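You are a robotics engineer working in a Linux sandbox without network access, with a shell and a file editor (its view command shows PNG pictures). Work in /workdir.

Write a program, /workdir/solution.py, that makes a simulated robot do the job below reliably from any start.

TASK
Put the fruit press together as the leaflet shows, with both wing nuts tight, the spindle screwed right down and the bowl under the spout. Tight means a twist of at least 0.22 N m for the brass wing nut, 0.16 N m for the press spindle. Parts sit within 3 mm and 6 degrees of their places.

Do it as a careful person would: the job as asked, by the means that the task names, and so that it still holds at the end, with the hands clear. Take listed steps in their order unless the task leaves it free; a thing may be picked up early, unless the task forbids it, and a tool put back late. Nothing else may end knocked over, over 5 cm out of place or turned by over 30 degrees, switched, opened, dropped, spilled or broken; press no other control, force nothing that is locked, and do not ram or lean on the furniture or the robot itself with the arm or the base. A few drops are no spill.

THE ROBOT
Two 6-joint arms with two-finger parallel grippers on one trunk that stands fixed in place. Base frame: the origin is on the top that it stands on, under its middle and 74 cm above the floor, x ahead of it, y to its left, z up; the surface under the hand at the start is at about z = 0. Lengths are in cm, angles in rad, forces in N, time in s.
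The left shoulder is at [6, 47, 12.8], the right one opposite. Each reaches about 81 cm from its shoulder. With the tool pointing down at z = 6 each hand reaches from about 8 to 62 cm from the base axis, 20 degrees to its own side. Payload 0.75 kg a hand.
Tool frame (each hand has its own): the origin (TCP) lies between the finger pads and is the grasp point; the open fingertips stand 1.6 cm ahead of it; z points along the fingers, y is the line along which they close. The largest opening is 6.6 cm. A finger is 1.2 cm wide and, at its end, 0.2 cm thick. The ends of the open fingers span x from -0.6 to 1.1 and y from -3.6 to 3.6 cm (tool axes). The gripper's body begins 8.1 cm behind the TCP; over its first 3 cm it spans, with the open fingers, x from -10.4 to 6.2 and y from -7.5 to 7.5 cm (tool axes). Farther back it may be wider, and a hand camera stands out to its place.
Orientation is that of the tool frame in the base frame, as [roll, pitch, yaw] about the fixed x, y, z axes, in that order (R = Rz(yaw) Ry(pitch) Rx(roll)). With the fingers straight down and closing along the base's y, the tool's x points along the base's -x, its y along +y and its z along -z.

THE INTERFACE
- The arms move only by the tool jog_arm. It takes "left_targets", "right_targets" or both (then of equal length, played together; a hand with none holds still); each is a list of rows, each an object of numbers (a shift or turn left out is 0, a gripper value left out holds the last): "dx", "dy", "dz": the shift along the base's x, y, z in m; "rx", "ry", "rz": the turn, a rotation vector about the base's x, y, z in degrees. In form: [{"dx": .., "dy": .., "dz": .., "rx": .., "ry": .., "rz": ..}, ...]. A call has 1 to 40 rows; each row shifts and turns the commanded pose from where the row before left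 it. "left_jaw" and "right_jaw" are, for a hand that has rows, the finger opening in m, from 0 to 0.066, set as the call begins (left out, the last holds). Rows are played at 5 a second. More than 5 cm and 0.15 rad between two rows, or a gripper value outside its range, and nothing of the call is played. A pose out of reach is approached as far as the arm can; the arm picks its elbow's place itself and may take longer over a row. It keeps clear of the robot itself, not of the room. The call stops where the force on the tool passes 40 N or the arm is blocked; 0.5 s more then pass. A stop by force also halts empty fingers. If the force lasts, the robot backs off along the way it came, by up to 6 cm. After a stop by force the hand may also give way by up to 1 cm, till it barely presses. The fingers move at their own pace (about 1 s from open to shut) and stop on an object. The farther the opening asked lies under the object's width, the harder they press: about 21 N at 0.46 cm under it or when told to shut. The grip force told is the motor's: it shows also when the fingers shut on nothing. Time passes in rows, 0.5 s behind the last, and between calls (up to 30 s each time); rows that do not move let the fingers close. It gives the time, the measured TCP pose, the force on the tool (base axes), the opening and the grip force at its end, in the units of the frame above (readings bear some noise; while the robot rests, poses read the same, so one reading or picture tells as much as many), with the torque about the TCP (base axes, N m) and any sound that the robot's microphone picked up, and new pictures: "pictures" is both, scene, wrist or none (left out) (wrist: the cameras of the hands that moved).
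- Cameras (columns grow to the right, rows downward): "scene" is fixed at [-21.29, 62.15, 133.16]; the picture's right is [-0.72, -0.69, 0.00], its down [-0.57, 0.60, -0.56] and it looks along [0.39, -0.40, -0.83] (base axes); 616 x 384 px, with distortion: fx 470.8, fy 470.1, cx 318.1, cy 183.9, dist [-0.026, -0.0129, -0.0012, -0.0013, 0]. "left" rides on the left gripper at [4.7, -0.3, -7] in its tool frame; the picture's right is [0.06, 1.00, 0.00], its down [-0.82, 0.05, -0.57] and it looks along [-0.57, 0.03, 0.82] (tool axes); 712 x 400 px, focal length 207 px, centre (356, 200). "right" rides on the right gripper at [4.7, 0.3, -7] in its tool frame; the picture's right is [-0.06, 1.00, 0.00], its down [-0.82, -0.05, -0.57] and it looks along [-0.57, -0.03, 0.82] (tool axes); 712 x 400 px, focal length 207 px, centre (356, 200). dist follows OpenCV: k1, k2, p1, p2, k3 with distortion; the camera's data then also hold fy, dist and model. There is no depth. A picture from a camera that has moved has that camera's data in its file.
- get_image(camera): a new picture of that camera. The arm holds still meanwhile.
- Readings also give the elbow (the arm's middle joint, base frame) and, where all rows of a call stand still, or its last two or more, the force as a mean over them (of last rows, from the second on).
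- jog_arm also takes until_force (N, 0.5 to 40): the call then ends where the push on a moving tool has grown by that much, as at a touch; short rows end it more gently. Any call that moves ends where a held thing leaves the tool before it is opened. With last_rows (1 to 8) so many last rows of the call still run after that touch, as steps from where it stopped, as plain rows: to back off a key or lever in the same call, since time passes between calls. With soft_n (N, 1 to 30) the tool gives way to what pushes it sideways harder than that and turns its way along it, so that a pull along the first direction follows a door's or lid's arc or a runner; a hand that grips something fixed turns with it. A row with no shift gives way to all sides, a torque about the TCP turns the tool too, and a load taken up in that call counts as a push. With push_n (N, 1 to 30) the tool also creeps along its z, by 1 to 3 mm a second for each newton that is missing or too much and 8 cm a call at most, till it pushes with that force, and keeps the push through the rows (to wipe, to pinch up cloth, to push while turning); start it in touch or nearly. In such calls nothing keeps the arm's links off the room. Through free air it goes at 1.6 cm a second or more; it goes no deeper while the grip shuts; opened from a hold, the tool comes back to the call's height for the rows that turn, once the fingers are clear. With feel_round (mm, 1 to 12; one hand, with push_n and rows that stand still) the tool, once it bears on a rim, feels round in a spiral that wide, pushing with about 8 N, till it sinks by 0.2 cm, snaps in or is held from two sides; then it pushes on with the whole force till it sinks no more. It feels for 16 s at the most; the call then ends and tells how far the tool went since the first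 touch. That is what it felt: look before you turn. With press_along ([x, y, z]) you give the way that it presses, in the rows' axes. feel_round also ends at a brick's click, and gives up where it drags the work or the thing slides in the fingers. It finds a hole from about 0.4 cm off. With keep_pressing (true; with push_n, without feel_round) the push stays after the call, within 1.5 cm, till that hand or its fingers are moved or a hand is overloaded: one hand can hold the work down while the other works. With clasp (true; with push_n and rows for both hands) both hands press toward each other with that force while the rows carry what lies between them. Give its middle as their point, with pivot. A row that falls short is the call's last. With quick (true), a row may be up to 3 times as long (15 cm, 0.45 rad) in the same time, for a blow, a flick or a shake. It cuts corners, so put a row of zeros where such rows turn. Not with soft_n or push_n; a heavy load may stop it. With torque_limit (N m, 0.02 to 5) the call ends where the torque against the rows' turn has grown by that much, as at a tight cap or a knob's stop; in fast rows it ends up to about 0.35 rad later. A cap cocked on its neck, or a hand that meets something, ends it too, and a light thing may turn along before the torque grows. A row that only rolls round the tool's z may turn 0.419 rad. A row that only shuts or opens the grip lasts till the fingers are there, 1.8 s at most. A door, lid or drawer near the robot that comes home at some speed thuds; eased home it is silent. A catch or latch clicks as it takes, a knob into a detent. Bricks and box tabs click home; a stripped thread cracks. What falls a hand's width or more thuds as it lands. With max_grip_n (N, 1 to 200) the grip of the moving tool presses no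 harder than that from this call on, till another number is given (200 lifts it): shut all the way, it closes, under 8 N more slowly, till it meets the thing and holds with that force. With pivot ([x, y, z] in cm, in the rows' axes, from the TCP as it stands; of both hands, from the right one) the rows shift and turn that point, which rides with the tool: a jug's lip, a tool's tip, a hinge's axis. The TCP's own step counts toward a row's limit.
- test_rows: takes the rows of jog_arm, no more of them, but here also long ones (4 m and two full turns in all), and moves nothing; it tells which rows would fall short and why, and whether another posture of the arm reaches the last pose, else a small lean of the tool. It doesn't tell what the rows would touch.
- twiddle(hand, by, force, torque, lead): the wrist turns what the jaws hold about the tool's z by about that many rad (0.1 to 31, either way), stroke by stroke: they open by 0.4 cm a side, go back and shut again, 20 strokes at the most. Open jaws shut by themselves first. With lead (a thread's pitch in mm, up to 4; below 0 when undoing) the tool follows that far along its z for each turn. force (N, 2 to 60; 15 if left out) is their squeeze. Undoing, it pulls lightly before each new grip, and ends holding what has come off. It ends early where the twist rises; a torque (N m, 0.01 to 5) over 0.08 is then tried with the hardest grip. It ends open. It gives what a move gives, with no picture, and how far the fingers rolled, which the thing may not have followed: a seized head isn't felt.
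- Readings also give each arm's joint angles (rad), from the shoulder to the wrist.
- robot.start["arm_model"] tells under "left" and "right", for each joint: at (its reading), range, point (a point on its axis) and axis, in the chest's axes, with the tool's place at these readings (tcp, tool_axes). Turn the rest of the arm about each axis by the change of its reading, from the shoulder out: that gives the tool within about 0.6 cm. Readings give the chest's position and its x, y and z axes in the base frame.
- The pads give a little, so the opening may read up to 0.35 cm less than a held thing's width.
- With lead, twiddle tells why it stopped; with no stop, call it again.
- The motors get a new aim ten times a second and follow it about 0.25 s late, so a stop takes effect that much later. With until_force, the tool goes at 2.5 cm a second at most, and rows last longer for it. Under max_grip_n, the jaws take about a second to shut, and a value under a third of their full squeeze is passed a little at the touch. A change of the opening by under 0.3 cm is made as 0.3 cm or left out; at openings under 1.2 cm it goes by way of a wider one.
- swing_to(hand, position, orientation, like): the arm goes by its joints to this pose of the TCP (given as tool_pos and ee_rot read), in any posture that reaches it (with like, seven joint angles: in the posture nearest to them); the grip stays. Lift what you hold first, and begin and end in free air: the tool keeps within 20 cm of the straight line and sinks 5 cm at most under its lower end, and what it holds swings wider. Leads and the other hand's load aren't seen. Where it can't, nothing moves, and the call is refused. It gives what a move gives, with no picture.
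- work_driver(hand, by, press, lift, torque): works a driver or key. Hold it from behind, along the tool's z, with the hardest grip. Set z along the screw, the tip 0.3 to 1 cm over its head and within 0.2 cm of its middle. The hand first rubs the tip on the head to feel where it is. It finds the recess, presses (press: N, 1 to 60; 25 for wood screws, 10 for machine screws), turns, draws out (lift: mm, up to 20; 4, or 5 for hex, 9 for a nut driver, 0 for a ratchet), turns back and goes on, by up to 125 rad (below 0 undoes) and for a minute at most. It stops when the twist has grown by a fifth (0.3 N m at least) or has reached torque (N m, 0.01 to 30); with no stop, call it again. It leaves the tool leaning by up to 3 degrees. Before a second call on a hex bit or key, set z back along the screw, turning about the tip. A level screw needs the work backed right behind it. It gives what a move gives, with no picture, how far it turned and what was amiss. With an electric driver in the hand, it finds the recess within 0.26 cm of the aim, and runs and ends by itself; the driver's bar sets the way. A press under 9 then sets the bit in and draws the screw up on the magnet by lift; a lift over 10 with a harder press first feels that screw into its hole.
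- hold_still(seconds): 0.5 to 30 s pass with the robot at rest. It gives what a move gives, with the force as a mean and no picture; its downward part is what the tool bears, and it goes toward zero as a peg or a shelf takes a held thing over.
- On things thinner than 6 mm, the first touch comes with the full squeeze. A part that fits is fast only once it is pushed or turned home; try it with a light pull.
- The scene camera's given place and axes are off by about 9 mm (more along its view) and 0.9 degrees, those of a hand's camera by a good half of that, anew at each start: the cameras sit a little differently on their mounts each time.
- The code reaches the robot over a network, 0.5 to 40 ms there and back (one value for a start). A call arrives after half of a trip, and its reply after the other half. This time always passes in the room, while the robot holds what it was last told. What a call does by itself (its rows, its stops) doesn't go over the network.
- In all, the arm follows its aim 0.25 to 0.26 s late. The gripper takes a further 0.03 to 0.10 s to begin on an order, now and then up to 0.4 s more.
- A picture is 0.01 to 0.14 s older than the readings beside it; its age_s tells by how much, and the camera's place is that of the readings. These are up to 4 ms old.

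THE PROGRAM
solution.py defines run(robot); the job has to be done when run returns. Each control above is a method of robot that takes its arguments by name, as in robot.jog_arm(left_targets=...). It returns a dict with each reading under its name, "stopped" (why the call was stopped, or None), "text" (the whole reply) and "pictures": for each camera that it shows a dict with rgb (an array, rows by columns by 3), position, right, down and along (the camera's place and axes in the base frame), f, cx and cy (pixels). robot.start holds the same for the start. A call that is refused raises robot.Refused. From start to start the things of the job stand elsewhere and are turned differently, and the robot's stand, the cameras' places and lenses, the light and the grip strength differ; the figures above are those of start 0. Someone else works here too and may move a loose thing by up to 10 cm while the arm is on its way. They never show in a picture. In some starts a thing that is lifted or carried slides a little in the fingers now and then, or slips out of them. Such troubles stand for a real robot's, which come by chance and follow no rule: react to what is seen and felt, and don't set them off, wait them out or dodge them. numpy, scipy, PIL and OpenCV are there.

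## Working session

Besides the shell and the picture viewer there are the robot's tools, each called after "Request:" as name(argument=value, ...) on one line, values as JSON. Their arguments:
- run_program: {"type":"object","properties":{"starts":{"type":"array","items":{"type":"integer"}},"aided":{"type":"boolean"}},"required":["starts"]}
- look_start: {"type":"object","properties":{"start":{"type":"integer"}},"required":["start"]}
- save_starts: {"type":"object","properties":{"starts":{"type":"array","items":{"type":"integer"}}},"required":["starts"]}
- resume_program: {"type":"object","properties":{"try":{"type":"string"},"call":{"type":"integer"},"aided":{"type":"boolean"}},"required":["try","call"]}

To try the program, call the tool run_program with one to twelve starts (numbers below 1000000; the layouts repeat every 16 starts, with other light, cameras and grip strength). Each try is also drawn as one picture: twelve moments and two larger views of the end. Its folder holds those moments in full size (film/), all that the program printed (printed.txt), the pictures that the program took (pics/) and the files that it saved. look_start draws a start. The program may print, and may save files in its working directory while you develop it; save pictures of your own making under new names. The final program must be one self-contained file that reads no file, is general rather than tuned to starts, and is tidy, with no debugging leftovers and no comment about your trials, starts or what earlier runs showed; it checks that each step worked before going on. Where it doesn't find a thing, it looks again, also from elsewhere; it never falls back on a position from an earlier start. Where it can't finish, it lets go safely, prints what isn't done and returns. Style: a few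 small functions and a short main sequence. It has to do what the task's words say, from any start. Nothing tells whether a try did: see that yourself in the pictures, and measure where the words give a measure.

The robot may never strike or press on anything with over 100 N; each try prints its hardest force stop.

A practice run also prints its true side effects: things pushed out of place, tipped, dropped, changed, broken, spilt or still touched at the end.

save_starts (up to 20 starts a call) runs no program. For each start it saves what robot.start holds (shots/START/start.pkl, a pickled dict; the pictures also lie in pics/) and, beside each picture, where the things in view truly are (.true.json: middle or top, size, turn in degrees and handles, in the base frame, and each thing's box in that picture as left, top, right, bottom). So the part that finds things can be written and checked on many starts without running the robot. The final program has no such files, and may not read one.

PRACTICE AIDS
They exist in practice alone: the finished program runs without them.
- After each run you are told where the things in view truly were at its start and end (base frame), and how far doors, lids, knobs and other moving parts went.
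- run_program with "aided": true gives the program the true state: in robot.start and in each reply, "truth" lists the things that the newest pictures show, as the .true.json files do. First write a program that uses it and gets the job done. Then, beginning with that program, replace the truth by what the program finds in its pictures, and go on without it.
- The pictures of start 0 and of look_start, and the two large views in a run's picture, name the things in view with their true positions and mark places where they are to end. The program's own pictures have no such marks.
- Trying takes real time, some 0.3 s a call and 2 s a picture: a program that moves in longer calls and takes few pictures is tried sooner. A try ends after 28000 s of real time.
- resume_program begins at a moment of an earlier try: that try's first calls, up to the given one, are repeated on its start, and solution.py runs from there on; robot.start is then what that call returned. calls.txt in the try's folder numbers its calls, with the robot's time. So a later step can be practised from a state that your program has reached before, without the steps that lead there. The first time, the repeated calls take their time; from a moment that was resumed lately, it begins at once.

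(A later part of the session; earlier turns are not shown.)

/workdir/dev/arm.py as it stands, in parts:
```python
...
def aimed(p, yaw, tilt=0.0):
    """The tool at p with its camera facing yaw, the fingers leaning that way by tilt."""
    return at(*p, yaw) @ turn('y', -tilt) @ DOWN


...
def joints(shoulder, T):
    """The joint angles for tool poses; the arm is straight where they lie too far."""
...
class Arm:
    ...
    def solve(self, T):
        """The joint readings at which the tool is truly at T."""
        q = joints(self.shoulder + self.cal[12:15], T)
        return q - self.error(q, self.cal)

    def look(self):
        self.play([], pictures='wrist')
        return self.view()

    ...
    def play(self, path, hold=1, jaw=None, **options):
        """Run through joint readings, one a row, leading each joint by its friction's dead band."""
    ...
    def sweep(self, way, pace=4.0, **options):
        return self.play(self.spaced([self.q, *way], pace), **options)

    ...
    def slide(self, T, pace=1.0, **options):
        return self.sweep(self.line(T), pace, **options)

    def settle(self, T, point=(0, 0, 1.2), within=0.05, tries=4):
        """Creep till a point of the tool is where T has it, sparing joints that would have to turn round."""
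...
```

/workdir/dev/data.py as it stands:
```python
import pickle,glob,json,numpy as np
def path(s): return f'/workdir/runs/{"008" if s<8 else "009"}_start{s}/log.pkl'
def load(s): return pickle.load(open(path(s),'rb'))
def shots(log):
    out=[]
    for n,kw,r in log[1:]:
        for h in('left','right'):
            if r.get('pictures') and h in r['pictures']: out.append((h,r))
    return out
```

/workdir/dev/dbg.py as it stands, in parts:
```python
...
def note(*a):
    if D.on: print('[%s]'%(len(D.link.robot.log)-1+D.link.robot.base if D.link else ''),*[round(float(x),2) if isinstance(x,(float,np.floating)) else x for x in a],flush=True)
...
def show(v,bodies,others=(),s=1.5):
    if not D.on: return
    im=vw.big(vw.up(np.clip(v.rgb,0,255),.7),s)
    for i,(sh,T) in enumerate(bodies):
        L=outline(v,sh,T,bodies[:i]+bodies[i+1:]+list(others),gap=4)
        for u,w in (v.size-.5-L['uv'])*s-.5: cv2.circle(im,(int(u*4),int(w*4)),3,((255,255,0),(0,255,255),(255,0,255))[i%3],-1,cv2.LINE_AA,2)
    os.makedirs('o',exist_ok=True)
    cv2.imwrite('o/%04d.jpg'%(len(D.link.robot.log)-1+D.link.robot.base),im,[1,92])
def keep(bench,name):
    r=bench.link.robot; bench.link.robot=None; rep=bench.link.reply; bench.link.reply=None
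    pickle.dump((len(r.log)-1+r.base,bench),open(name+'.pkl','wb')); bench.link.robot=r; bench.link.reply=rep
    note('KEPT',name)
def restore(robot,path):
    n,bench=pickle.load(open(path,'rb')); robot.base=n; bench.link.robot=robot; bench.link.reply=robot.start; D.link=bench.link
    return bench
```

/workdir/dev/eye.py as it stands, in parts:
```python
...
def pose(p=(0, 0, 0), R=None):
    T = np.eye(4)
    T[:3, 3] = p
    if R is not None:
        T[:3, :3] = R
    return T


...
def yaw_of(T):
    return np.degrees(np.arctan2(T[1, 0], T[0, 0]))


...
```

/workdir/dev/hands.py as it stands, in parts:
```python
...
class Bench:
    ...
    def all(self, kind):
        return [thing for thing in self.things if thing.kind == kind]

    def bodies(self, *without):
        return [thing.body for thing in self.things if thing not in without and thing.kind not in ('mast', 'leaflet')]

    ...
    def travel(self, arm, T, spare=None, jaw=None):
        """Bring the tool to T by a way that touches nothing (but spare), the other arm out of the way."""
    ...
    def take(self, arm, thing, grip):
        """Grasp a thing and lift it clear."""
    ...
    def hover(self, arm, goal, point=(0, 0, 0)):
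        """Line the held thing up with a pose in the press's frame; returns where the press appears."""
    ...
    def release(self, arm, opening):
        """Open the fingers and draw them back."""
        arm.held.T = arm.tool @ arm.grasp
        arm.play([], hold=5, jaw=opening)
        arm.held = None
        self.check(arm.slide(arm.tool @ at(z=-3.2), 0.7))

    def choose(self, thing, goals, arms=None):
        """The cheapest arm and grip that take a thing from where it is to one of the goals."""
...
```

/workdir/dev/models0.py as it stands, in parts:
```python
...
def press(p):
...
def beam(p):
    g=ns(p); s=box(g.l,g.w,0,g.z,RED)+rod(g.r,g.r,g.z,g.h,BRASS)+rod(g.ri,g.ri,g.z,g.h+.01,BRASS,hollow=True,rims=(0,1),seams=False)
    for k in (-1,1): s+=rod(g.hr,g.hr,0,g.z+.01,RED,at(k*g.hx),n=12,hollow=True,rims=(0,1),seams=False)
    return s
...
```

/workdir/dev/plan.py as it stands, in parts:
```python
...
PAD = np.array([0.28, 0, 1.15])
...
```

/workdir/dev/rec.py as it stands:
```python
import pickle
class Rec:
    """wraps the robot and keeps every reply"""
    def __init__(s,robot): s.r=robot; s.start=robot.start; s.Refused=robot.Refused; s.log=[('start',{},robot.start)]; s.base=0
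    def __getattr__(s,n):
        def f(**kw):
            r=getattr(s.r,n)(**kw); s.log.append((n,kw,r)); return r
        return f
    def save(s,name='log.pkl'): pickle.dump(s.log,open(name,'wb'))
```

Request:
resume_program(try="011_start0", call=104, aided=true)

```text
start 0: the program ran to its end; ended at 361 s after 64 calls; force stops 0; side effects: none; picture: runs/012_start0/film.png
truly, at the start (base frame, cm): press stave middle [31.3, 21.2, 4.6], turned -63.0 degrees; press stave middle [33.2, 17.6, 4.6], turned -63.0 degrees; press stave middle [35.0, 14.1, 4.6], turned -63.0 degrees; press stave middle [36.9, 10.5, 4.6], turned -63.0 degrees; press stave middle [37.2, 24.2, 4.6], turned -63.0 degrees; press stave middle [39.0, 20.7, 4.6], turned -63.0 degrees; press stave middle [40.9, 17.1, 4.6], turned -63.0 degrees; press stave middle [42.7, 13.6, 4.6], turned -63.0 degrees; press hoop middle [64.4, 37.8, 0.9], turned 166.0 degrees; drain grid middle [21.8, 38.9, 0.8], turned -126.0 degrees; pressing plate middle [40.3, -36.2, 1.9], turned -7.0 degrees; packing block middle [29.8, -67.9, 1.2], turned -42.0 degrees; cross beam middle [51.3, -39.0, 1.1], turned -88.0 degrees; cider bowl middle [24.7, -40.1, 1.7], turned -91.0 degrees; brass wing nut middle [24.0, -54.7, 1.1], turned -91.0 degrees; brass wing nut middle [32.0, -55.8, 1.1], turned 142.0 degrees
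truly, at the end (base frame, cm): press stave middle [31.3, 21.2, 4.6], turned -63.0 degrees; press stave middle [33.2, 17.6, 4.6], turned -63.0 degrees; press stave middle [35.0, 14.1, 4.6], turned -63.0 degrees; press stave middle [36.9, 10.5, 4.6], turned -63.0 degrees; press stave middle [37.2, 24.2, 4.6], turned -63.0 degrees; press stave middle [39.0, 20.7, 4.6], turned -63.0 degrees; press stave middle [40.9, 17.1, 4.6], turned -63.0 degrees; press stave middle [42.7, 13.6, 4.6], turned -63.0 degrees; press hoop middle [64.4, 37.8, 0.9], turned 166.0 degrees; drain grid middle [21.8, 38.9, 0.8], turned -126.0 degrees; pressing plate middle [40.3, -36.2, 1.9], turned -7.0 degrees; packing block middle [29.8, -67.9, 1.2], turned -42.0 degrees; cross beam middle [41.0, -10.1, 17.6], turned -90.0 degrees; cider bowl middle [24.7, -40.1, 1.7], turned -91.0 degrees; brass wing nut middle [23.4, -51.5, 0.8], turned -89.0 degrees; brass wing nut middle [32.0, -55.8, 1.1], turned 142.0 degrees
4 -0.2  19.28] -0.26 [(None, None), (None, None)]
[127] down [ 0.05 -0.09 20.47] -159.0 [1.8, 1.6, 1.8] [-0.03, 0.02, 0.03] None 2.81 None
[128] turn [-0.09 -0.8  20.4 ] -118.0 [-1.9, -2.1, -1.4] [-0.04, 0.01, 0.03] None 2.81 None
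[129] turn [-0.3  -0.9  20.42] -78.0 [-3.7, -2.4, -1.6] [-0.02, -0.03, 0.03] None 2.81 None
[130] turn [-0.66 -0.7  20.52] -39.0 [-4.3, -2.9, -1.9] [0.03, -0.05, 0.04] None 2.81 None
[131] turn [-0.79 -0.52 20.61] 0.0 [-1.2, -1.4, -0.4] [-0.04, 0.03, 0.03] None 2.81 None
[132] turn [-0.56 -0.08 20.24] 40.0 [3.2, 2.7, 0.3] [0.02, 0.03, 0.05] None 2.81 None
[133] turn [-0.44  0.07 20.12] 79.0 [4.5, 2.7, 1.1] [-0.06, 0.02, 0.09] None 2.81 None
[134] turn [-0.05  0.03 20.07] 119.0 [3.9, 2.4, 0.9] [0.02, 0.01, 0.08] None 2.81 None
[135] turn [ 0.2  -0.14 19.97] 160.0 [2.8, 1.3, 0.1] [0.03, 0.02, 0.07] None 2.81 None
[138] nut 0.13 [ 0.22 -0.15 19.65] -0.67 [(None, None), (None, None)]
[144] down [-0.04 -0.03 21.09] -158.0 [3.6, 3.4, 1.3] [0.03, 0.04, 0.06] None 2.81 None
[145] turn [-0.36 -0.52 21.39] -118.0 [-3.1, -2.8, -1.8] [0.0, -0.03, 0.03] None 2.81 None
[146] turn [-0.63 -0.65 21.52] -78.0 [-2.7, -3.2, -2.0] [0.06, -0.03, 0.04] None 2.81 None
[147] turn [-1.02 -0.37 21.59] -38.0 [-3.9, -2.9, -1.0] [0.01, -0.03, 0.05] None 2.81 None
[148] turn [-1.09 -0.19 21.62] 1.0 [-1.6, -0.9, -0.3] [0.01, 0.01, 0.03] None 2.81 None
[149] turn [-0.92  0.2  21.16] 40.0 [4.4, 3.7, 2.2] [-0.03, 0.01, 0.05] None 2.81 None
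[150] turn [-0.85  0.44 21.14] 79.0 [4.0, 3.3, 2.0] [0.0, 0.06, 0.05] None 2.81 None
[151] turn [-0.47  0.47 21.09] 119.0 [4.7, 3.4, 1.4] [0.02, 0.06, 0.06] None 2.81 None
[152] turn [-0.23  0.21 21.05] 160.0 [4.0, 2.0, 1.4] [-0.02, 0.05, 0.06] None 2.81 None
[155] nut 0.12 [ 0.08 -0.15 19.57] 122.73 [(None, None), (None, None)]
[159] down [-0.05 -0.18 21.06] -101.0 [3.0, 2.5, 0.9] [-0.05, 0.03, 0.07] None 2.81 None
[160] turn [-0.3  -0.8  21.49] -60.0 [-2.2, -2.0, -2.8] [0.05, 0.0, 0.06] None 2.81 None
[161] turn [-0.52 -0.85 21.57] -20.0 [-3.5, -3.2, -2.2] [0.03, -0.01, 0.03] None 2.81 None
[162] turn [-0.94 -0.32 21.64] 19.0 [-3.8, -2.8, -1.7] [-0.02, -0.05, -0.01] None 2.81 None
[163] turn [-0.98 -0.15 21.72] 58.0 [-4.0, -1.8, -1.1] [-0.06, 0.04, 0.05] None 2.81 None
[164] turn [-0.5   0.34 21.3 ] 97.0 [4.1, 2.6, 2.3] [-0.08, 0.02, 0.04] None 2.81 None
[165] turn [-0.26  0.47 21.14] 136.0 [4.5, 2.8, 2.5] [-0.03, -0.02, 0.01] None 2.81 None
[168] nut 0.13 [-0.05 -0.02 19.48] 63.05 [(None, None), (None, None)]
[168] KEPT fork
```

```bash
cd /workdir; head -c 3000 runs/012_start0/printed.txt; ls runs/012_start0/o; head -5 runs/012_start0/calls.txt
```

```text
[{'name': 'press stave', 'centre': [31.3, 21.2, 4.6], 'size': [1.2, 4.4, 8.0], 'yaw': -63.0, 'tilt': 0, 'foot_top_z': [0.6, 8.6]}, {'name': 'press stave', 'centre': [33.2, 17.6, 4.6], 'size': [1.2, 4.4, 8.0], 'yaw': -63.0, 'tilt': 0, 'foot_top_z': [0.6, 8.6]}, {'name': 'press stave', 'centre': [35.0, 14.1, 4.6], 'size': [1.2, 4.4, 8.0], 'yaw': -63.0, 'tilt': 0, 'foot_top_z': [0.6, 8.6]}, {'name': 'press stave', 'centre': [36.9, 10.5, 4.6], 'size': [1.2, 4.4, 8.0], 'yaw': -63.0, 'tilt': 0, 'foot_top_z': [0.6, 8.6]}, {'name': 'press stave', 'centre': [37.2, 24.2, 4.6], 'size': [1.2, 4.4, 8.0], 'yaw': -63.0, 'tilt':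 0, 'foot_top_z': [0.6, 8.6]}, {'name': 'press stave', 'centre': [39.0, 20.7, 4.6], 'size': [1.2, 4.4, 8.0], 'yaw': -63.0, 'tilt': 0, 'foot_top_z': [0.6, 8.6]}, {'name': 'press stave', 'centre': [40.9, 17.1, 4.6], 'size': [1.2, 4.4, 8.0], 'yaw': -63.0, 'tilt': 0, 'foot_top_z': [0.6, 8.6]}, {'name': 'press stave', 'centre': [42.7, 13.6, 4.6], 'size': [1.2, 4.4, 8.0], 'yaw': -63.0, 'tilt': 0, 'foot_top_z': [0.6, 8.6]}, {'name': 'press hoop', 'centre': [64.4, 37.8, 0.9], 'size': [15.7, 15.7, 1.7], 'yaw': 166.0, 'tilt': 0, 'foot_top_z': [0.0, 1.7]}, {'name': 'drain grid', 'centre': [21.8, 38.9, 0.8], 'size': [10.6, 8.8, 1.6], 'yaw': -126.0, 'tilt': 0, 'foot_top_z': [0.0, 1.6]}, {'name': 'pressing plate', 'centre': [40.3, -36.2, 1.9], 'size': [11.6, 11.6, 3.8], 'yaw': -7.0, 'tilt': 0, 'foot_top_z': [0.0, 3.8]}, {'name': 'packing block', 'centre': [29.8, -67.9, 1.2], 'size': [4.6, 4.6, 2.4], 'yaw': -42.0, 'tilt': 0, 'foot_top_z': [0.0, 2.4]}, {'name': 'cross beam', 'centre': [41.0, -10.1, 17.6], 'size': [27.0, 3.0, 2.2], 'yaw': -90.0, 'tilt': 0, 'foot_top_z': [16.5, 18.7]}, {'name': 'cider bowl', 'centre': [24.7, -40.1, 1.7], 'size': [5.6, 5.6, 3.3], 'yaw': -91.0, 'tilt': 0, 'foot_top_z': [0.0, 3.3]}, {'name': 'brass wing nut', 'centre': [23.4, -51.5, 0.8], 'size': [4.4, 1.8, 2.1], 'yaw': -89.0, 'tilt': 126, 'foot_top_z': [-0.5, 2.2]}, {'name': 'brass wing nut', 'centre': [32.0, -55.8, 1.1], 'size': [4.4, 1.8, 2.1], 'yaw': 142.0, 'tilt': 0, 'foot_top_z': [0.0, 2.1]}]
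[106] nut 0.0 [ 0.   0.  18.6] 0.75 [(None, None), (None, None)]
[111] down [-0.08 -0.1  19.87] -160.0 [3.9, 3.0, 0.9] [-0.04, 0.06, -0.07] None 2.81 None
[112] turn [-0.18 -0.9  20.35] -120.0 [-2.8, -2.5, -2.0] [0.03, 0.0, 0.06] None 2.81 None
[113] turn [-0.31 -0.97 20.34] -80.0 [-3.2, -3.0, -2.6] [-0.03, -0.06, 0.02] None 2.81 None
[114] turn [-0.84 -0.75 20.45] -41.0 [-3.5, -3.0, -2.9] [-0.03, -0.07, 0.02] None 2.81 None
[115] turn [-0.91 -0.61 20.54] -2.0 [-3.1, -1.8, -1.3] [-0.04, 0.01, 0.03] None 2.81 None
[116] turn [-0.71 -0.24 20.38] 38.0 [3.1, 2.5, 1.3] [0.01, -0.02, 0.06] None 2.81 None
[117] turn [-0.61  0.07 20.08] 77.0 [4.3, 2.5, 0.9] [-0.05, 0.0, 0.06] None 2.81 None
[118] turn [-0.3   0.03 20.01] 117.0 [4.3, 2.3, 1.9] [-0.01, 0.06, 0.03] None 2.81 None
[119] turn [ 0.08 -0.21 19.89] 158.0 [3.8, 2.5, 1.2] [0.01, 0.06, 0.02] None 2.81 None
[122] nut 0.13 [ 0.14 -0.2 0106.jpg
0122.jpg
0138.jpg
0155.jpg
0168.jpg
1 3.6 s jog_arm
2 6.9 s jog_arm
3 8.2 s jog_arm
4 10.6 s jog_arm
5 13.1 s jog_arm
```

View /workdir/runs/012_start0/film.png

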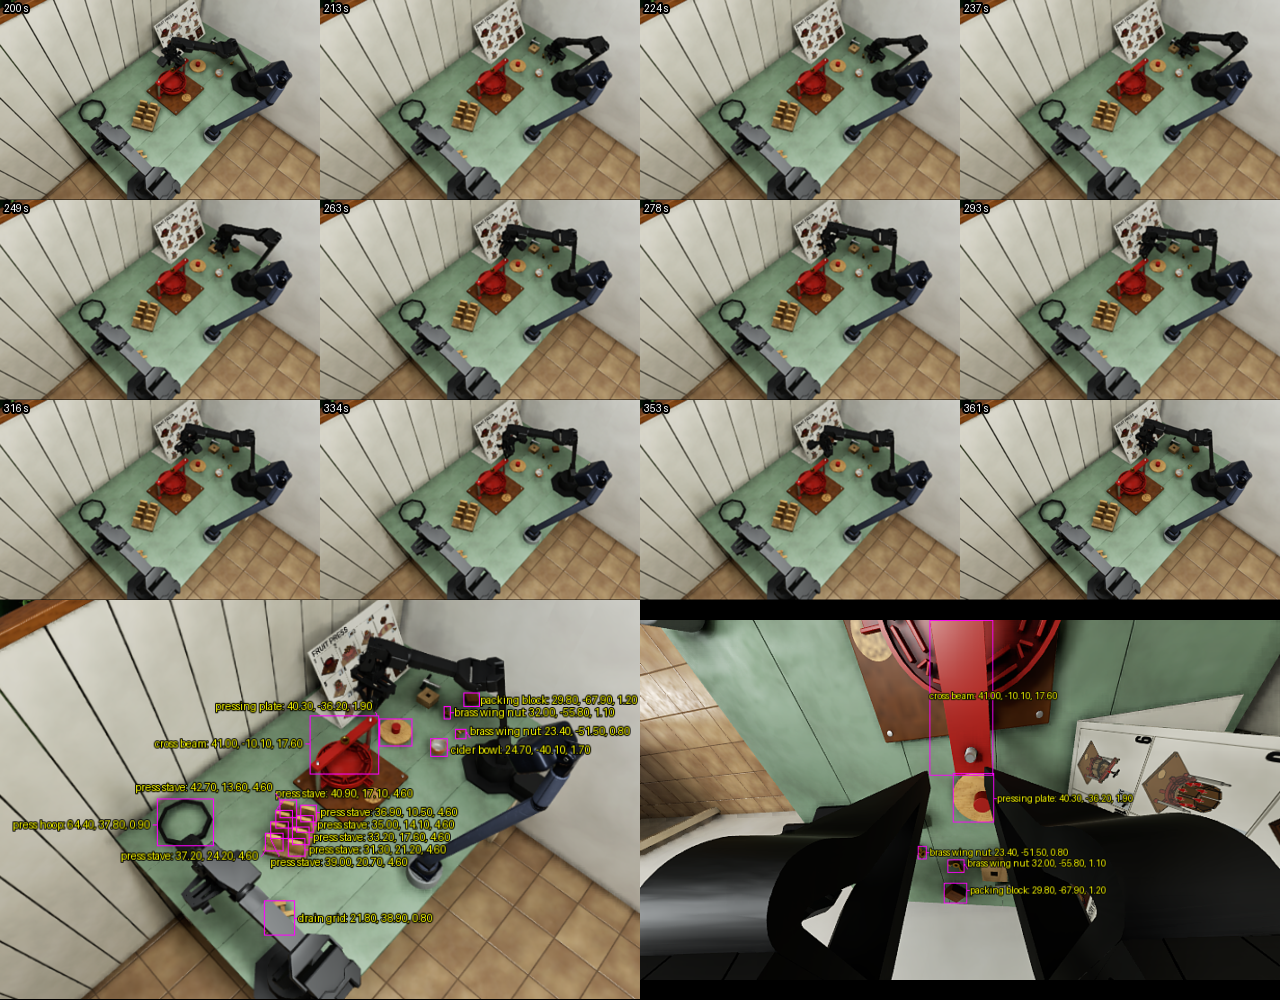

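```bash
cd /workdir; diff <(head -104 runs/011_start0/calls.txt) <(head -104 runs/012_start0/calls.txt) | head -20; ls runs/012_start0/pics | head; ls runs/012_start0/film; diff <(head -70 runs/011_start0/calls.txt) <(head -70 runs/010_start0/calls.txt) | head; sed -n 68,90p runs/012_start0/calls.txt
```

```text
85,104c85,104
< 85 229.3 s jog_arm
< 86 230.0 s jog_arm
< 87 231.2 s jog_arm
< 88 232.3 s jog_arm
< 89 233.4 s jog_arm
< 90 234.6 s jog_arm
< 91 235.7 s jog_arm
< 92 236.8 s jog_arm
< 93 237.9 s jog_arm
< 94 239.0 s jog_arm
< 95 239.8 s jog_arm
< 96 241.4 s jog_arm
< 97 242.9 s jog_arm
< 98 244.0 s jog_arm
< 99 244.7 s jog_arm
< 100 245.4 s jog_arm
< 101 246.2 s jog_arm
< 102 315.0 s twiddle
< 103 316.7 s jog_arm
132_right.json
132_right.png
133_right.json
133_right.png
134_right.json
134_right.png
153_right.json
153_right.png
170_right.json
170_right.png
00_200s.png
01_213s.png
02_224s.png
03_237s.png
04_249s.png
05_263s.png
06_278s.png
07_293s.png
08_316s.png
09_334s.png
10_353s.png
11_361s.png
68 198.0 s jog_arm
69 200.1 s jog_arm
70 200.8 s jog_arm
71 207.8 s jog_arm
72 208.5 s jog_arm
73 210.3 s jog_arm
74 212.6 s jog_arm
75 213.3 s jog_arm
76 214.5 s jog_arm
77 215.6 s jog_arm
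78 216.7 s jog_arm
79 217.8 s jog_arm
80 219.8 s jog_arm
81 220.9 s jog_arm
82 221.8 s jog_arm
83 223.5 s jog_arm
84 224.2 s jog_arm
85 226.1 s jog_arm
86 226.8 s jog_arm
87 228.0 s jog_arm
88 229.1 s jog_arm
89 230.2 s jog_arm
90 231.4 s jog_arm
```

```bash
cd /workdir/dev; cat > exp.py <<'EOF'
from hands import *
from rec import Rec
def run(robot):
    robot=Rec(robot); b=restore(robot,'/workdir/runs/010_start0/beam.pkl')
    nut=b.all('nut')[0]; goals=[at(0,-POST,STUD_TOP,y) for y in range(0,360,15)]
    cost,arm,grip,g=b.choose(nut,[b.press.T@G for G in goals]); G=goals[g]
    b.take(arm,nut,grip)
    b.travel(arm,b.press.T@at(z=1.5)@G@inv(arm.grasp))
    seen=b.hover(arm,at(z=.4)@G)
    axis=seen@at(0,-POST)
    def st(tag):
        r=b.link.reply; N=inv(axis)@arm.tool
        note(tag,put(N,PAD),np.degrees(arm.q[5]).round(),r['right_force'],r['right_ft_torque'],r['stopped'],arm.width,r.get('sound'))
    for z in (0,-.5,-1.):
        T=seen@at(z=z)@G@inv(arm.grasp); arm.slide(T,.2); st(z)
    b.release(arm,3.4)
    def see():
        v=arm.look(); best=None
        for yaw in range(0,180,20):
            T,s=fit([v],nut.shape,axis@at(z=nut.T[2,3],yaw=yaw),(.1,.1,.5,.01,.01,.3),b.bodies(nut),reaches=(10,6,3))
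            if best is None or s>best[0]: best=s,T
        tr=[(t['centre'],t['yaw'],t['tilt'],t['foot_top_z']) for t in b.link.reply['truth'] if 'nut' in t['name'] and t['centre'][2]>5]
        nut.T=best[1]; note('nut',best[0],(inv(axis)@nut.T)[:3,3],yaw_of(nut.T),tr); show(v,[nut.body],b.bodies(nut))
    see(); keep(b,'on')
    for k in range(7):
        z=nut.T[2,3]
        opts=[axis@aimed((0,0,z+.9+.39),yaw_of(nut.T)+180*j+15)@at(z=-PAD[2]) for j in range(2)]
        T=min(opts,key=lambda T:arm.solve(T)[5])
        q=arm.solve(at(z=2.2)@T); arm.sweep([q],jaw=2.8); arm.settle(at(z=2.2)@T,within=.1); arm.slide(T,.6); st('down')
        q=arm.q; q[5]=2.8; arm.sweep([q],torque_limit=.3); st('turn')
        q=arm.q; q[5]-=.15; arm.sweep([q])
        arm.slide(at(z=2.2)@arm.tool); see()
    keep(b,'fork')
EOF
```

```text
(no output)
```

Request:
resume_program(try="010_start0", call=70, aided=true)

```text
start 0: the program ran to its end; ended at 421 s after 85 calls; force stops 0; side effects: none; picture: runs/013_start0/film.png
truly, at the start (base frame, cm): press stave middle [31.3, 21.2, 4.6], turned -63.0 degrees; press stave middle [33.2, 17.6, 4.6], turned -63.0 degrees; press stave middle [35.0, 14.1, 4.6], turned -63.0 degrees; press stave middle [36.9, 10.5, 4.6], turned -63.0 degrees; press stave middle [37.2, 24.2, 4.6], turned -63.0 degrees; press stave middle [39.0, 20.7, 4.6], turned -63.0 degrees; press stave middle [40.9, 17.1, 4.6], turned -63.0 degrees; press stave middle [42.7, 13.6, 4.6], turned -63.0 degrees; press hoop middle [64.4, 37.8, 0.9], turned 166.0 degrees; drain grid middle [21.8, 38.9, 0.8], turned -126.0 degrees; pressing plate middle [40.3, -36.2, 1.9], turned -7.0 degrees; packing block middle [29.8, -67.9, 1.2],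 turned -42.0 degrees; cross beam middle [51.3, -39.0, 1.1], turned -88.0 degrees; cider bowl middle [24.7, -40.1, 1.7], turned -91.0 degrees; brass wing nut middle [24.0, -54.7, 1.1], turned -91.0 degrees; brass wing nut middle [32.0, -55.8, 1.1], turned 142.0 degrees
truly, at the end (base frame, cm): press stave middle [31.3, 21.2, 4.6], turned -63.0 degrees; press stave middle [33.2, 17.6, 4.6], turned -63.0 degrees; press stave middle [35.0, 14.1, 4.6], turned -63.0 degrees; press stave middle [36.9, 10.5, 4.6], turned -63.0 degrees; press stave middle [37.2, 24.2, 4.6], turned -63.0 degrees; press stave middle [39.0, 20.7, 4.6], turned -63.0 degrees; press stave middle [40.9, 17.1, 4.6], turned -63.0 degrees; press stave middle [42.7, 13.6, 4.6], turned -63.0 degrees; press hoop middle [64.4, 37.8, 0.9], turned 166.0 degrees; drain grid middle [21.8, 38.9, 0.8], turned -126.0 degrees; pressing plate middle [40.3, -36.2, 1.9], turned -7.0 degrees; packing block middle [29.8, -67.9, 1.2], turned -42.0 degrees; cross beam middle [41.0, -10.1, 17.6], turned -90.0 degrees; cider bowl middle [24.7, -40.1, 1.7], turned -91.0 degrees; brass wing nut middle [41.0, -21.8, 19.3], turned 102.0 degrees; brass wing nut middle [32.0, -55.8, 1.1], turned 142.0 degrees
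.1]
[81] at grasp 0.08 [-0.   0.7 -0.3 -0.   0.2 -0.2]
[83] width 1.7
[85] held 0.7 [ 0.4 -0.2 -0.9  0.7  0.4 -0.2]
[85] travel right [1.8, 2.8, 1.5] 20
[87] held 0.58 [-0.1  0.   0.1 -0.2 -0.3  0.3]
[87] press 0.69 [ 0.1 -0.1  1.3 -0.5  0.4 -0.1]
[89] hover 0.45 0.03
[90] 0 [-0.01  0.06 19.73] 99.0 [3.2, 3.0, 0.4] [-0.06, 0.02, 0.0] None 1.7 None
[91] -0.5 [-0.03 -0.03 19.45] 100.0 [2.5, 3.0, 0.8] [-0.01, 0.06, 0.05] None 1.7 None
[92] -1.0 [-0.04 -0.05 19.  ] 100.0 [-1.3, 0.6, 7.0] [-0.01, 0.05, -0.03] None 1.7 None
[95] nut 0.57 [-0.01 -0.11 18.42] 118.37 [([41.0, -21.8, 19.7], -62.0, 0, [18.7, 20.8])]
[95] KEPT on
[99] down [ 0.19 -0.22 19.93] -97.0 [3.9, 2.6, 2.3] [-0.03, -0.01, 0.05] None 2.81 None
[100] turn [-0.28  0.51 20.01] 159.0 [2.2, 3.3, 2.9] [-0.06, 0.07, 0.04] None 2.83 None
[103] nut 0.54 [-0.09 -0.08 18.39] 112.82 [([41.0, -21.8, 19.6], 112.0, 0, [18.6, 20.7])]
[107] down [ 0.06 -0.38 20.06] -91.0 [3.5, 3.9, 1.1] [-0.02, 0.02, -0.03] None 2.81 None
[108] turn [-0.62  0.9  20.53] 160.0 [1.6, 4.6, 4.1] [0.0, -0.02, 0.09] None 2.71 None
[111] nut 0.55 [-0.08 -0.1  18.3 ] 15.77 [([41.0, -21.8, 19.6], 15.0, 0, [18.6, 20.7])]
[116] down [ 0.03  0.15 19.88] -174.0 [2.2, 1.8, 0.2] [-0.01, -0.05, 0.04] None 2.81 None
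[118] turn [-0.08  0.06 20.01] 160.0 [1.6, 1.6, 1.5] [-0.02, 0.09, 0.09] None 2.83 None
[121] nut 0.54 [-0.08 -0.09 18.23] 111.7 [([41.0, -21.8, 19.5], 111.0, 0, [18.5, 20.6])]
[125] down [ 0.09 -0.18 19.74] -91.0 [3.9, 3.0, 2.0] [-0.04, 0.04, 0.0] None 2.81 None
[126] turn [-0.7   0.81 20.16] 160.0 [-3.0, 2.0, 4.7] [-0.08, 0.08, 0.05] None 2.69 None
[129] nut 0.54 [-0.08 -0.11 18.19] 12.09 [([41.0, -21.8, 19.5], 11.0, 0, [18.4, 20.5])]
[133] down [ 0.2   0.05 19.66] -171.0 [4.4, 3.2, 1.7] [-0.05, 0.06, -0.04] None 2.81 None
[135] turn [ 0.01  0.02 19.75] 160.0 [0.7, 1.6, 0.7] [0.05, 0.01, 0.12] None 2.83 None
[138] nut 0.51 [-0.1  -0.12 18.12] 109.14 [([41.0, -21.8, 19.4], 108.0, 0, [18.3, 20.4])]
[142] down [ 0.07 -0.26 19.76] -88.0 [4.4, 2.7, 2.0] [-0.05, 0.02, -0.02] None 2.81 None
[143] turn [-0.65  0.76 20.14] 160.0 [-0.1, 3.9, 3.2] [0.01, 0.12, 0.07] None 2.69 None
[146] nut 0.53 [-0.09 -0.11 18.03] 11.13 [([41.0, -21.8, 19.4], 10.0, 0, [18.3, 20.4])]
[150] down [ 0.28 -0.13 19.61] -170.0 [1.4, 0.2, 1.7] [-0.03, 0.05, 0.03] None 2.81 None
[152] turn [ 0.15 -0.09 18.94] 160.0 [0.0, 0.3, 0.2] [0.01, 0.06, 0.1] None 2.83 None
[155] nut 0.56 [-0.1  -0.1  17.98] 102.91 [([41.0, -21.8, 19.3], 102.0, 0, [18.2, 20.3])]
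[155] KEPT fork
```

```bash
cd /workdir/dev; cat > exp.py <<'EOF'
from hands import *
from rec import Rec
def run(robot):
    robot=Rec(robot); b=restore(robot,'/workdir/runs/013_start0/fork.pkl')
    nut=b.all('nut')[0]; arm=b.arms[1]; axis=b.press.T@at(0,-POST)
    def st(tag):
        r=b.link.reply; N=inv(axis)@arm.tool
        note(tag,put(N,[0,0,1.54]),np.degrees(arm.q[5]).round(),r['right_force'],r['right_ft_torque'],r['stopped'],arm.width,[l for l in r['text'].split('\n') if 'ound' in l or 'heard' in l])
    def see():
        v=arm.look(); best=None
        for yaw in range(0,180,20):
            T,s=fit([v],nut.shape,axis@at(z=nut.T[2,3],yaw=yaw),(.1,.1,.5,.01,.01,.3),b.bodies(nut),reaches=(10,6,3))
            if best is None or s>best[0]: best=s,T
        tr=[(t['centre'],t['yaw'],t['tilt'],t['foot_top_z']) for t in b.link.reply['truth'] if 'nut' in t['name'] and t['centre'][2]>5]
        nut.T=best[1]; note('nut',best[0],(inv(axis)@nut.T)[:3,3],yaw_of(nut.T),tr); show(v,[nut.body],b.bodies(nut))
    see(); lim=.2
    for k in range(14):
        z=max(nut.T[2,3],17.86)
        opts=[axis@aimed((0,0,z+.4),yaw_of(nut.T)+180*j)@at(z=-1.54) for j in range(2)]
        T=min(opts,key=lambda T:arm.solve(T)[5])
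        q=arm.solve(at(z=2.2)@T); arm.sweep([q],jaw=3.2); arm.settle(at(z=2.2)@T,within=.1); arm.slide(T,.6); arm.settle(T,within=.1,tries=2)
        arm.play([],hold=2,jaw=2.1); st('down')
        q=arm.q; q[5]=min(2.8,q[5]+np.radians(225)); s=arm.sweep([q],pace=2,torque_limit=lim); st('turn %s'%lim)
        if s: lim*=1.4; arm.play([],hold=2); st('hold')
        q=arm.q; q[5]-=.3; arm.sweep([q],jaw=3.2)
        arm.slide(at(z=2.2)@arm.tool); see()
        if lim>1.6: break
    keep(b,'fork')
EOF
```

```text
(no output)
```

Request:
resume_program(try="013_start0", call=155, aided=true)

```text
start 0: the program ran to its end; ended at 788 s after 150 calls; force stops 0; side effects: none; picture: runs/014_start0/film.png
truly, at the start (base frame, cm): press stave middle [31.3, 21.2, 4.6], turned -63.0 degrees; press stave middle [33.2, 17.6, 4.6], turned -63.0 degrees; press stave middle [35.0, 14.1, 4.6], turned -63.0 degrees; press stave middle [36.9, 10.5, 4.6], turned -63.0 degrees; press stave middle [37.2, 24.2, 4.6], turned -63.0 degrees; press stave middle [39.0, 20.7, 4.6], turned -63.0 degrees; press stave middle [40.9, 17.1, 4.6], turned -63.0 degrees; press stave middle [42.7, 13.6, 4.6], turned -63.0 degrees; press hoop middle [64.4, 37.8, 0.9], turned 166.0 degrees; drain grid middle [21.8, 38.9, 0.8], turned -126.0 degrees; pressing plate middle [40.3, -36.2, 1.9], turned -7.0 degrees; packing block middle [29.8, -67.9, 1.2], turned -42.0 degrees; cross beam middle [51.3, -39.0, 1.1], turned -88.0 degrees; cider bowl middle [24.7, -40.1, 1.7], turned -91.0 degrees; brass wing nut middle [24.0, -54.7, 1.1], turned -91.0 degrees; brass wing nut middle [32.0, -55.8, 1.1], turned 142.0 degrees
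truly, at the end (base frame, cm): press stave middle [31.3, 21.2, 4.6], turned -63.0 degrees; press stave middle [33.2, 17.6, 4.6], turned -63.0 degrees; press stave middle [35.0, 14.1, 4.6], turned -63.0 degrees; press stave middle [36.9, 10.5, 4.6], turned -63.0 degrees; press stave middle [37.2, 24.2, 4.6], turned -63.0 degrees; press stave middle [39.0, 20.7, 4.6], turned -63.0 degrees; press stave middle [40.9, 17.1, 4.6], turned -63.0 degrees; press stave middle [42.7, 13.6, 4.6], turned -63.0 degrees; press hoop middle [64.4, 37.8, 0.9], turned 166.0 degrees; drain grid middle [21.8, 38.9, 0.8], turned -126.0 degrees; pressing plate middle [40.3, -36.2, 1.9], turned -7.0 degrees; packing block middle [29.8, -67.9, 1.2], turned -42.0 degrees; cross beam middle [41.0, -10.1, 17.6], turned -90.0 degrees; cider bowl middle [24.7, -40.1, 1.7], turned -91.0 degrees; brass wing nut middle [28.1, -52.1, 0.8], turned -68.0 degrees; brass wing nut middle [32.0, -55.8, 1.1], turned 142.0 degrees
] nut 0.09 [ 0.08  0.   17.91] 18.51 []
[194] down [ 0.03 -0.08 18.47] -163.0 [-1.2, -1.7, -0.7] [0.0, 0.03, -0.04] None 2.09 []
[196] turn 0.2 [ 0.12  0.11 18.54] 62.0 [0.7, 1.3, 0.4] [-0.06, 0.01, 0.05] None 2.09 []
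[199] nut 0.11 [ 0.06 -0.01 17.95] 164.03 []
[204] down [-0.09 -0.06 18.39] -128.0 [4.1, 3.4, 1.2] [0.02, 0.07, 0.05] None 2.09 []
[206] turn 0.2 [-0.63  0.14 18.85] 96.0 [-0.2, 0.3, -0.2] [-0.05, 0.03, 0.06] None 2.09 []
[209] nut 0.1 [ 0.08 -0.03 17.97] 51.59 []
[215] down [ 0.02  0.02 18.18] -16.0 [1.5, 1.3, 1.5] [-0.02, 0.03, 0.03] None 2.09 []
[216] turn 0.2 [-0.37  0.06 18.1 ] 161.0 [-0.6, -0.4, 0.2] [-0.05, 0.04, 0.04] None 2.09 []
[219] nut 0.11 [-0.01 -0.07 17.94] 14.34 []
[226] down [ 0.26  0.1  18.61] -158.0 [-0.2, -0.1, 0.1] [-0.02, 0.08, 0.08] None 2.09 []
[228] turn 0.2 [-0.05  0.48 18.32] 66.0 [1.9, 1.6, 1.5] [-0.04, 0.05, 0.04] None 2.09 []
[231] nut 0.11 [ 0.07 -0.02 17.93] 83.09 []
[239] down [-0.09  0.01 18.32] -47.0 [-2.1, -1.3, -0.6] [-0.02, 0.03, -0.01] None 2.09 []
[240] turn 0.2 [-0.06  0.19 18.39] 160.0 [-1.0, -0.1, 0.1] [0.02, -0.02, 0.07] None 2.09 []
[243] nut 0.11 [-0.02 -0.05 17.92] 81.84 []
[250] down [ 0.02  0.04 18.39] -46.0 [2.6, 2.6, 0.8] [0.05, -0.08, -0.05] None 2.09 []
[251] turn 0.2 [-0.29 -0.11 18.95] 160.0 [-0.9, -1.0, -0.5] [-0.04, 0.05, 0.02] None 2.09 []
[254] nut 0.09 [-0.07  0.   18.29] 101.66 []
[259] down [ 0.02 -0.09 18.71] -66.0 [3.9, 2.8, 0.3] [-0.04, 0.01, 0.02] None 2.09 []
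[261] turn 0.2 [-0.15 -0.15 19.19] 159.0 [2.7, 1.4, 1.6] [-0.04, 0.04, 0.09] None 2.09 []
[264] nut 0.1 [-0.1   0.02 18.46] 80.04 []
[269] down [-0.04 -0.01 18.95] -44.0 [1.8, 0.6, -0.3] [-0.05, 0.04, 0.04] None 2.09 []
[270] turn 0.2 [-0.55  0.23 19.42] 160.0 [-2.2, -1.4, -1.1] [-0.05, 0.0, 0.04] None 2.09 []
[273] nut 0.11 [ 0.06 -0.08 19.  ] 6.13 []
[278] down [-0.01 -0.06 19.33] -150.0 [4.1, 3.0, 1.1] [-0.06, 0.03, -0.04] None 2.09 []
[280] turn 0.2 [-0.21 -0.14 19.93] 74.0 [0.0, 1.2, 0.2] [-0.01, -0.04, 0.04] None 2.09 []
[283] nut 0.1 [ 0.02 -0.01 19.42] 12.1 []
[290] down [-0.08 -0.05 19.8 ] -156.0 [-0.7, -0.7, -1.5] [0.03, -0.06, 0.05] None 2.09 []
[292] turn 0.2 [-0.23  0.26 20.47] 69.0 [0.7, 1.0, -0.1] [0.05, -0.03, 0.0] None 2.09 []
[295] nut 0.11 [-0.03 -0.07 19.54] 13.2 []
[300] down [-0.14  0.03 19.94] -157.0 [3.7, 3.4, 1.6] [-0.01, 0.01, -0.06] None 2.09 []
[302] turn 0.2 [-0.4  -0.18 20.44] 68.0 [-1.6, -0.9, -1.3] [-0.04, 0.01, 0.04] None 2.09 []
[305] nut 0.1 [-0.08 -0.1  19.62] 14.76 []
[305] KEPT fork
```

```bash
cd /workdir; cat runs/014_start0/printed.txt | cut -c1-260
```

```text
[156] nut 0.0 [ 0.    0.   18.21] 0.75 []
[162] down [-0.03 -0.02 18.58] -144.0 [4.0, 3.9, 0.8] [0.0, 0.04, -0.02] None 2.09 []
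[164] turn 0.2 [-0.33  0.3  19.04] 80.0 [1.6, 1.4, 0.6] [-0.05, 0.02, 0.0] None 2.09 []
[167] nut 0.1 [ 0.03 -0.01 17.99] 70.65 []
[173] down [-0.03 -0.03 18.31] -34.0 [0.7, 0.9, 1.0] [-0.04, 0.02, -0.04] None 2.09 []
[174] turn 0.2 [-0.37 -0.19 18.17] 160.0 [-2.9, -1.7, -0.4] [0.01, -0.06, 0.04] None 2.09 []
[177] nut 0.1 [ 0.02 -0.01 18.07] 13.08 []
[182] down [-0.02  0.04 18.54] -157.0 [3.9, 3.5, 0.8] [-0.05, -0.02, -0.02] None 2.09 []
[184] turn 0.2 [-0.28 -0.01 19.03] 68.0 [0.3, 0.2, 0.2] [0.01, -0.02, 0.05] None 2.09 []
[187] nut 0.09 [ 0.08  0.   17.91] 18.51 []
[194] down [ 0.03 -0.08 18.47] -163.0 [-1.2, -1.7, -0.7] [0.0, 0.03, -0.04] None 2.09 []
[196] turn 0.2 [ 0.12  0.11 18.54] 62.0 [0.7, 1.3, 0.4] [-0.06, 0.01, 0.05] None 2.09 []
[199] nut 0.11 [ 0.06 -0.01 17.95] 164.03 []
[204] down [-0.09 -0.06 18.39] -128.0 [4.1, 3.4, 1.2] [0.02, 0.07, 0.05] None 2.09 []
[206] turn 0.2 [-0.63  0.14 18.85] 96.0 [-0.2, 0.3, -0.2] [-0.05, 0.03, 0.06] None 2.09 []
[209] nut 0.1 [ 0.08 -0.03 17.97] 51.59 []
[215] down [ 0.02  0.02 18.18] -16.0 [1.5, 1.3, 1.5] [-0.02, 0.03, 0.03] None 2.09 []
[216] turn 0.2 [-0.37  0.06 18.1 ] 161.0 [-0.6, -0.4, 0.2] [-0.05, 0.04, 0.04] None 2.09 []
[219] nut 0.11 [-0.01 -0.07 17.94] 14.34 []
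[226] down [ 0.26  0.1  18.61] -158.0 [-0.2, -0.1, 0.1] [-0.02, 0.08, 0.08] None 2.09 []
[228] turn 0.2 [-0.05  0.48 18.32] 66.0 [1.9, 1.6, 1.5] [-0.04, 0.05, 0.04] None 2.09 []
[231] nut 0.11 [ 0.07 -0.02 17.93] 83.09 []
[239] down [-0.09  0.01 18.32] -47.0 [-2.1, -1.3, -0.6] [-0.02, 0.03, -0.01] None 2.09 []
[240] turn 0.2 [-0.06  0.19 18.39] 160.0 [-1.0, -0.1, 0.1] [0.02, -0.02, 0.07] None 2.09 []
[243] nut 0.11 [-0.02 -0.05 17.92] 81.84 []
[250] down [ 0.02  0.04 18.39] -46.0 [2.6, 2.6, 0.8] [0.05, -0.08, -0.05] None 2.09 []
[251] turn 0.2 [-0.29 -0.11 18.95] 160.0 [-0.9, -1.0, -0.5] [-0.04, 0.05, 0.02] None 2.09 []
[254] nut 0.09 [-0.07  0.   18.29] 101.66 []
[259] down [ 0.02 -0.09 18.71] -66.0 [3.9, 2.8, 0.3] [-0.04, 0.01, 0.02] None 2.09 []
[261] turn 0.2 [-0.15 -0.15 19.19] 159.0 [2.7, 1.4, 1.6] [-0.04, 0.04, 0.09] None 2.09 []
[264] nut 0.1 [-0.1   0.02 18.46] 80.04 []
[269] down [-0.04 -0.01 18.95] -44.0 [1.8, 0.6, -0.3] [-0.05, 0.04, 0.04] None 2.09 []
[270] turn 0.2 [-0.55  0.23 19.42] 160.0 [-2.2, -1.4, -1.1] [-0.05, 0.0, 0.04] None 2.09 []
[273] nut 0.11 [ 0.06 -0.08 19.  ] 6.13 []
[278] down [-0.01 -0.06 19.33] -150.0 [4.1, 3.0, 1.1] [-0.06, 0.03, -0.04] None 2.09 []
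[280] turn 0.2 [-0.21 -0.14 19.93] 74.0 [0.0, 1.2, 0.2] [-0.01, -0.04, 0.04] None 2.09 []
[283] nut 0.1 [ 0.02 -0.01 19.42] 12.1 []
[290] down [-0.08 -0.05 19.8 ] -156.0 [-0.7, -0.7, -1.5] [0.03, -0.06, 0.05] None 2.09 []
[292] turn 0.2 [-0.23  0.26 20.47] 69.0 [0.7, 1.0, -0.1] [0.05, -0.03, 0.0] None 2.09 []
[295] nut 0.11 [-0.03 -0.07 19.54] 13.2 []
[300] down [-0.14  0.03 19.94] -157.0 [3.7, 3.4, 1.6] [-0.01, 0.01, -0.06] None 2.09 []
[302] turn 0.2 [-0.4  -0.18 20.44] 68.0 [-1.6, -0.9, -1.3] [-0.04, 0.01, 0.04] None 2.09 []
[305] nut 0.1 [-0.08 -0.1  19.62] 14.76 []
[305] KEPT fork
```

```bash
cd /workdir/dev; cat > k2.py <<'EOF'
from arm import *
from data import *
import sys
np.set_printoptions(precision=2,suppress=True,linewidth=200)
log=load(int(sys.argv[1])); st=log[0][2]
if len(sys.argv)>2: print(log[3][2]['text'])
for name in('left','right'):
    sh=np.add(st['chest position'],st['arm_model'][name]['point'][1])
    rd=lambda r: pose(r[name+'_tool_pos'],Rotation.from_euler('xyz',r[name+'_ee_rot']).as_matrix())
    C=rd(st).copy(); print(name,st[name+'_tool_pos'],st[name+'_ee_rot'])
    for mode in (0,):
      for n,kw,r in log[1:]:
        if name+'_targets' in kw:
            for w in kw[name+'_targets']:
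                C[:3,3]+=[100*w.get(k,0) for k in('dx','dy','dz')]
                C[:3,:3]=Rotation.from_rotvec([w.get(k,0) for k in('rx','ry','rz')],degrees=True).as_matrix()@C[:3,:3]
            q=joints(sh,rd(r)); print(np.degrees(q).round(),np.degrees(joints(sh,C)-q),(C-rd(r))[:3,3])
EOF
python k2.py 0 t | cut -c1-200
```

```text
t: 8.0
left_tool_pos: [24.06, 56.18, 29.98]
left_ee_rot: [-3.133, -0.004, -2.974]
left_force: [-1.5, -1.8, -2.5]
left_ft_torque: [-0.05, 0.04, 0.07]
left_gripper_width: 6.6
left_finger_force: 0.0
left_joint angles: [-0.476, -0.48, 0.0, 1.789, 0.007, 1.84, -0.309]
left_elbow: [-1.62, 43.09, 42.21]
right_tool_pos: [23.84, -49.1, 30.56]
right_ee_rot: [3.122, -0.003, -3.142]
right_force: [2.4, 0.6, 1.8]
right_ft_torque: [0.0, 0.05, -0.02]
right_gripper_width: 6.6
right_finger_force: 0.1
right_joint angles: [-0.138, -0.548, 0.0, 1.813, 0.019, 1.881, -0.134]
right_elbow: [-4.41, -45.5, 41.5]
left joints allow a turn about the tool's z of: [2.618, -3.316]
chest position: [-0.02, -0.01, 12.78]
chest axes: [[1.0, 0.0, 0.0], [0.0, 1.0, 0.0], [0.0, 0.0, 1.0]]
left [27.64, 8.44, 29.89] [3.124, -0.011, 3.135]
[  8. -32. 104.  -1. 108.   7.] [-1.27 -0.55  1.48  1.02 -1.21 -0.66] [-0.03 -0.06 -0.57]
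[ 27. -27. 102.  -0. 105.  18.] [-1.49 -0.09  0.92  1.38 -1.51 -1.18] [ 0.3   0.08 -0.43]
[ 9. -1. 83. -1. 91.  8.] [-1.2   0.01  0.39  1.21 -1.31 -1.16] [ 0.4  -0.31 -0.17]
[-28.  -5.  84.   1.  90.  -3.] [-1.18 -0.99  1.29  1.48 -1.19 -1.25] [-0.27 -0.12 -0.02]
[-68. -28. 101.   0. 105. -17.] [-1.22 -0.14  1.38  1.09 -0.94 -1.11] [-0.06 -0.03 -0.64]
[-84.   6.  75.  15.  96. -71.] [ 0.1   0.6  -0.69 -0.14 -0.33 -0.35] [ 0.07 -0.43 -0.06]
[-58.   3.  76.   0.  88.  -4.] [-0.12 -0.75  0.14  0.89 -0.86  0.17] [0.21 0.08 0.53]
[-32.   4.  76. -17.  89.  52.] [-0.46 -0.48  0.86  0.97 -2.24  0.18] [ 0.34 -0.21 -0.09]
[-32.   4.  76. -16.  88.  52.] [-1.   -1.57  1.2   1.29 -2.31 -0.48] [-0.16 -0.24  0.5 ]
[-33.   4.  76. -16.  88.  51.] [-1.21 -1.88  1.53  1.51 -2.29 -0.83] [-0.36 -0.19  0.51]
[-33.   4.  76. -16.  88.  51.] [-1.2  -1.77  1.77  1.45 -2.42 -1.  ] [-0.36 -0.21  0.3 ]
[-33.   4.  76. -15.  88.  51.] [-0.74 -0.8   1.72  1.09 -2.34 -0.5 ] [ 0.01 -0.19 -0.34]
[  5. -32. 104.   1. 108.   6.] [-1.47 -0.55  1.79  1.36 -1.14 -1.96] [-0.1  -0.01 -0.71]
right [26.15, -12.31, 32.21] [-3.124, -0.01, -3.135]
[ -8. -31. 104.   1. 108.  -8.] [ 1.3  -0.76  1.74 -1.04 -1.42  0.9 ] [-0.07  0.07 -0.64]
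[-27. -28. 103.   0. 105. -17.] [ 1.46 -0.25  0.83 -1.36 -1.46  1.12] [ 0.26 -0.06 -0.33]
[-9. -1. 83.  1. 91. -8.] [ 1.27 -0.01  0.12 -1.15 -0.94  1.13] [ 0.35  0.39 -0.02]
[29. -6. 84. -1. 90.  3.] [ 1.03 -0.72  0.79 -1.28 -0.8   0.93] [-0.2   0.12  0.06]
[ 67. -27. 101.  -0. 105.  17.] [ 1.35 -0.1   1.1  -1.02 -0.66  1.07] [-0.14  0.03 -0.52]
[ 83.   6.  74. -15.  96.  71.] [ 0.07  0.59 -0.67 -0.14 -0.18  0.54] [ 0.04  0.39 -0.03]
[58.  2. 76. -0. 88.  3.] [ 0.34 -0.77  0.21 -1.01 -0.71  0.08] [ 0.07 -0.08  0.5 ]
[ 32.   4.  77.  17.  89. -51.] [ 0.45 -0.55  0.62 -1.09 -1.84 -0.08] [0.28 0.12 0.06]
[ 32.   4.  75.  16.  88. -51.] [ 0.98 -1.53  0.97 -1.32 -2.2   0.5 ] [-0.13  0.23  0.6 ]
[ 33.   4.  76.  16.  88. -51.] [ 0.99 -1.63  1.56 -1.15 -2.01  0.61] [-0.36  0.15  0.32]
[ 33.   4.  76.  16.  88. -51.] [ 0.9  -1.52  1.36 -1.02 -1.79  0.72] [-0.34  0.14  0.35]
[ 33.   4.  76.  16.  88. -51.] [ 0.49 -0.71  0.92 -1.23 -2.24  0.74] [0.3  0.12 0.04]
[ -5. -32. 104.  -1. 107.  -6.] [ 1.55 -0.41  1.43 -1.22 -0.92  1.8 ] [-0.06  0.08 -0.58]
```

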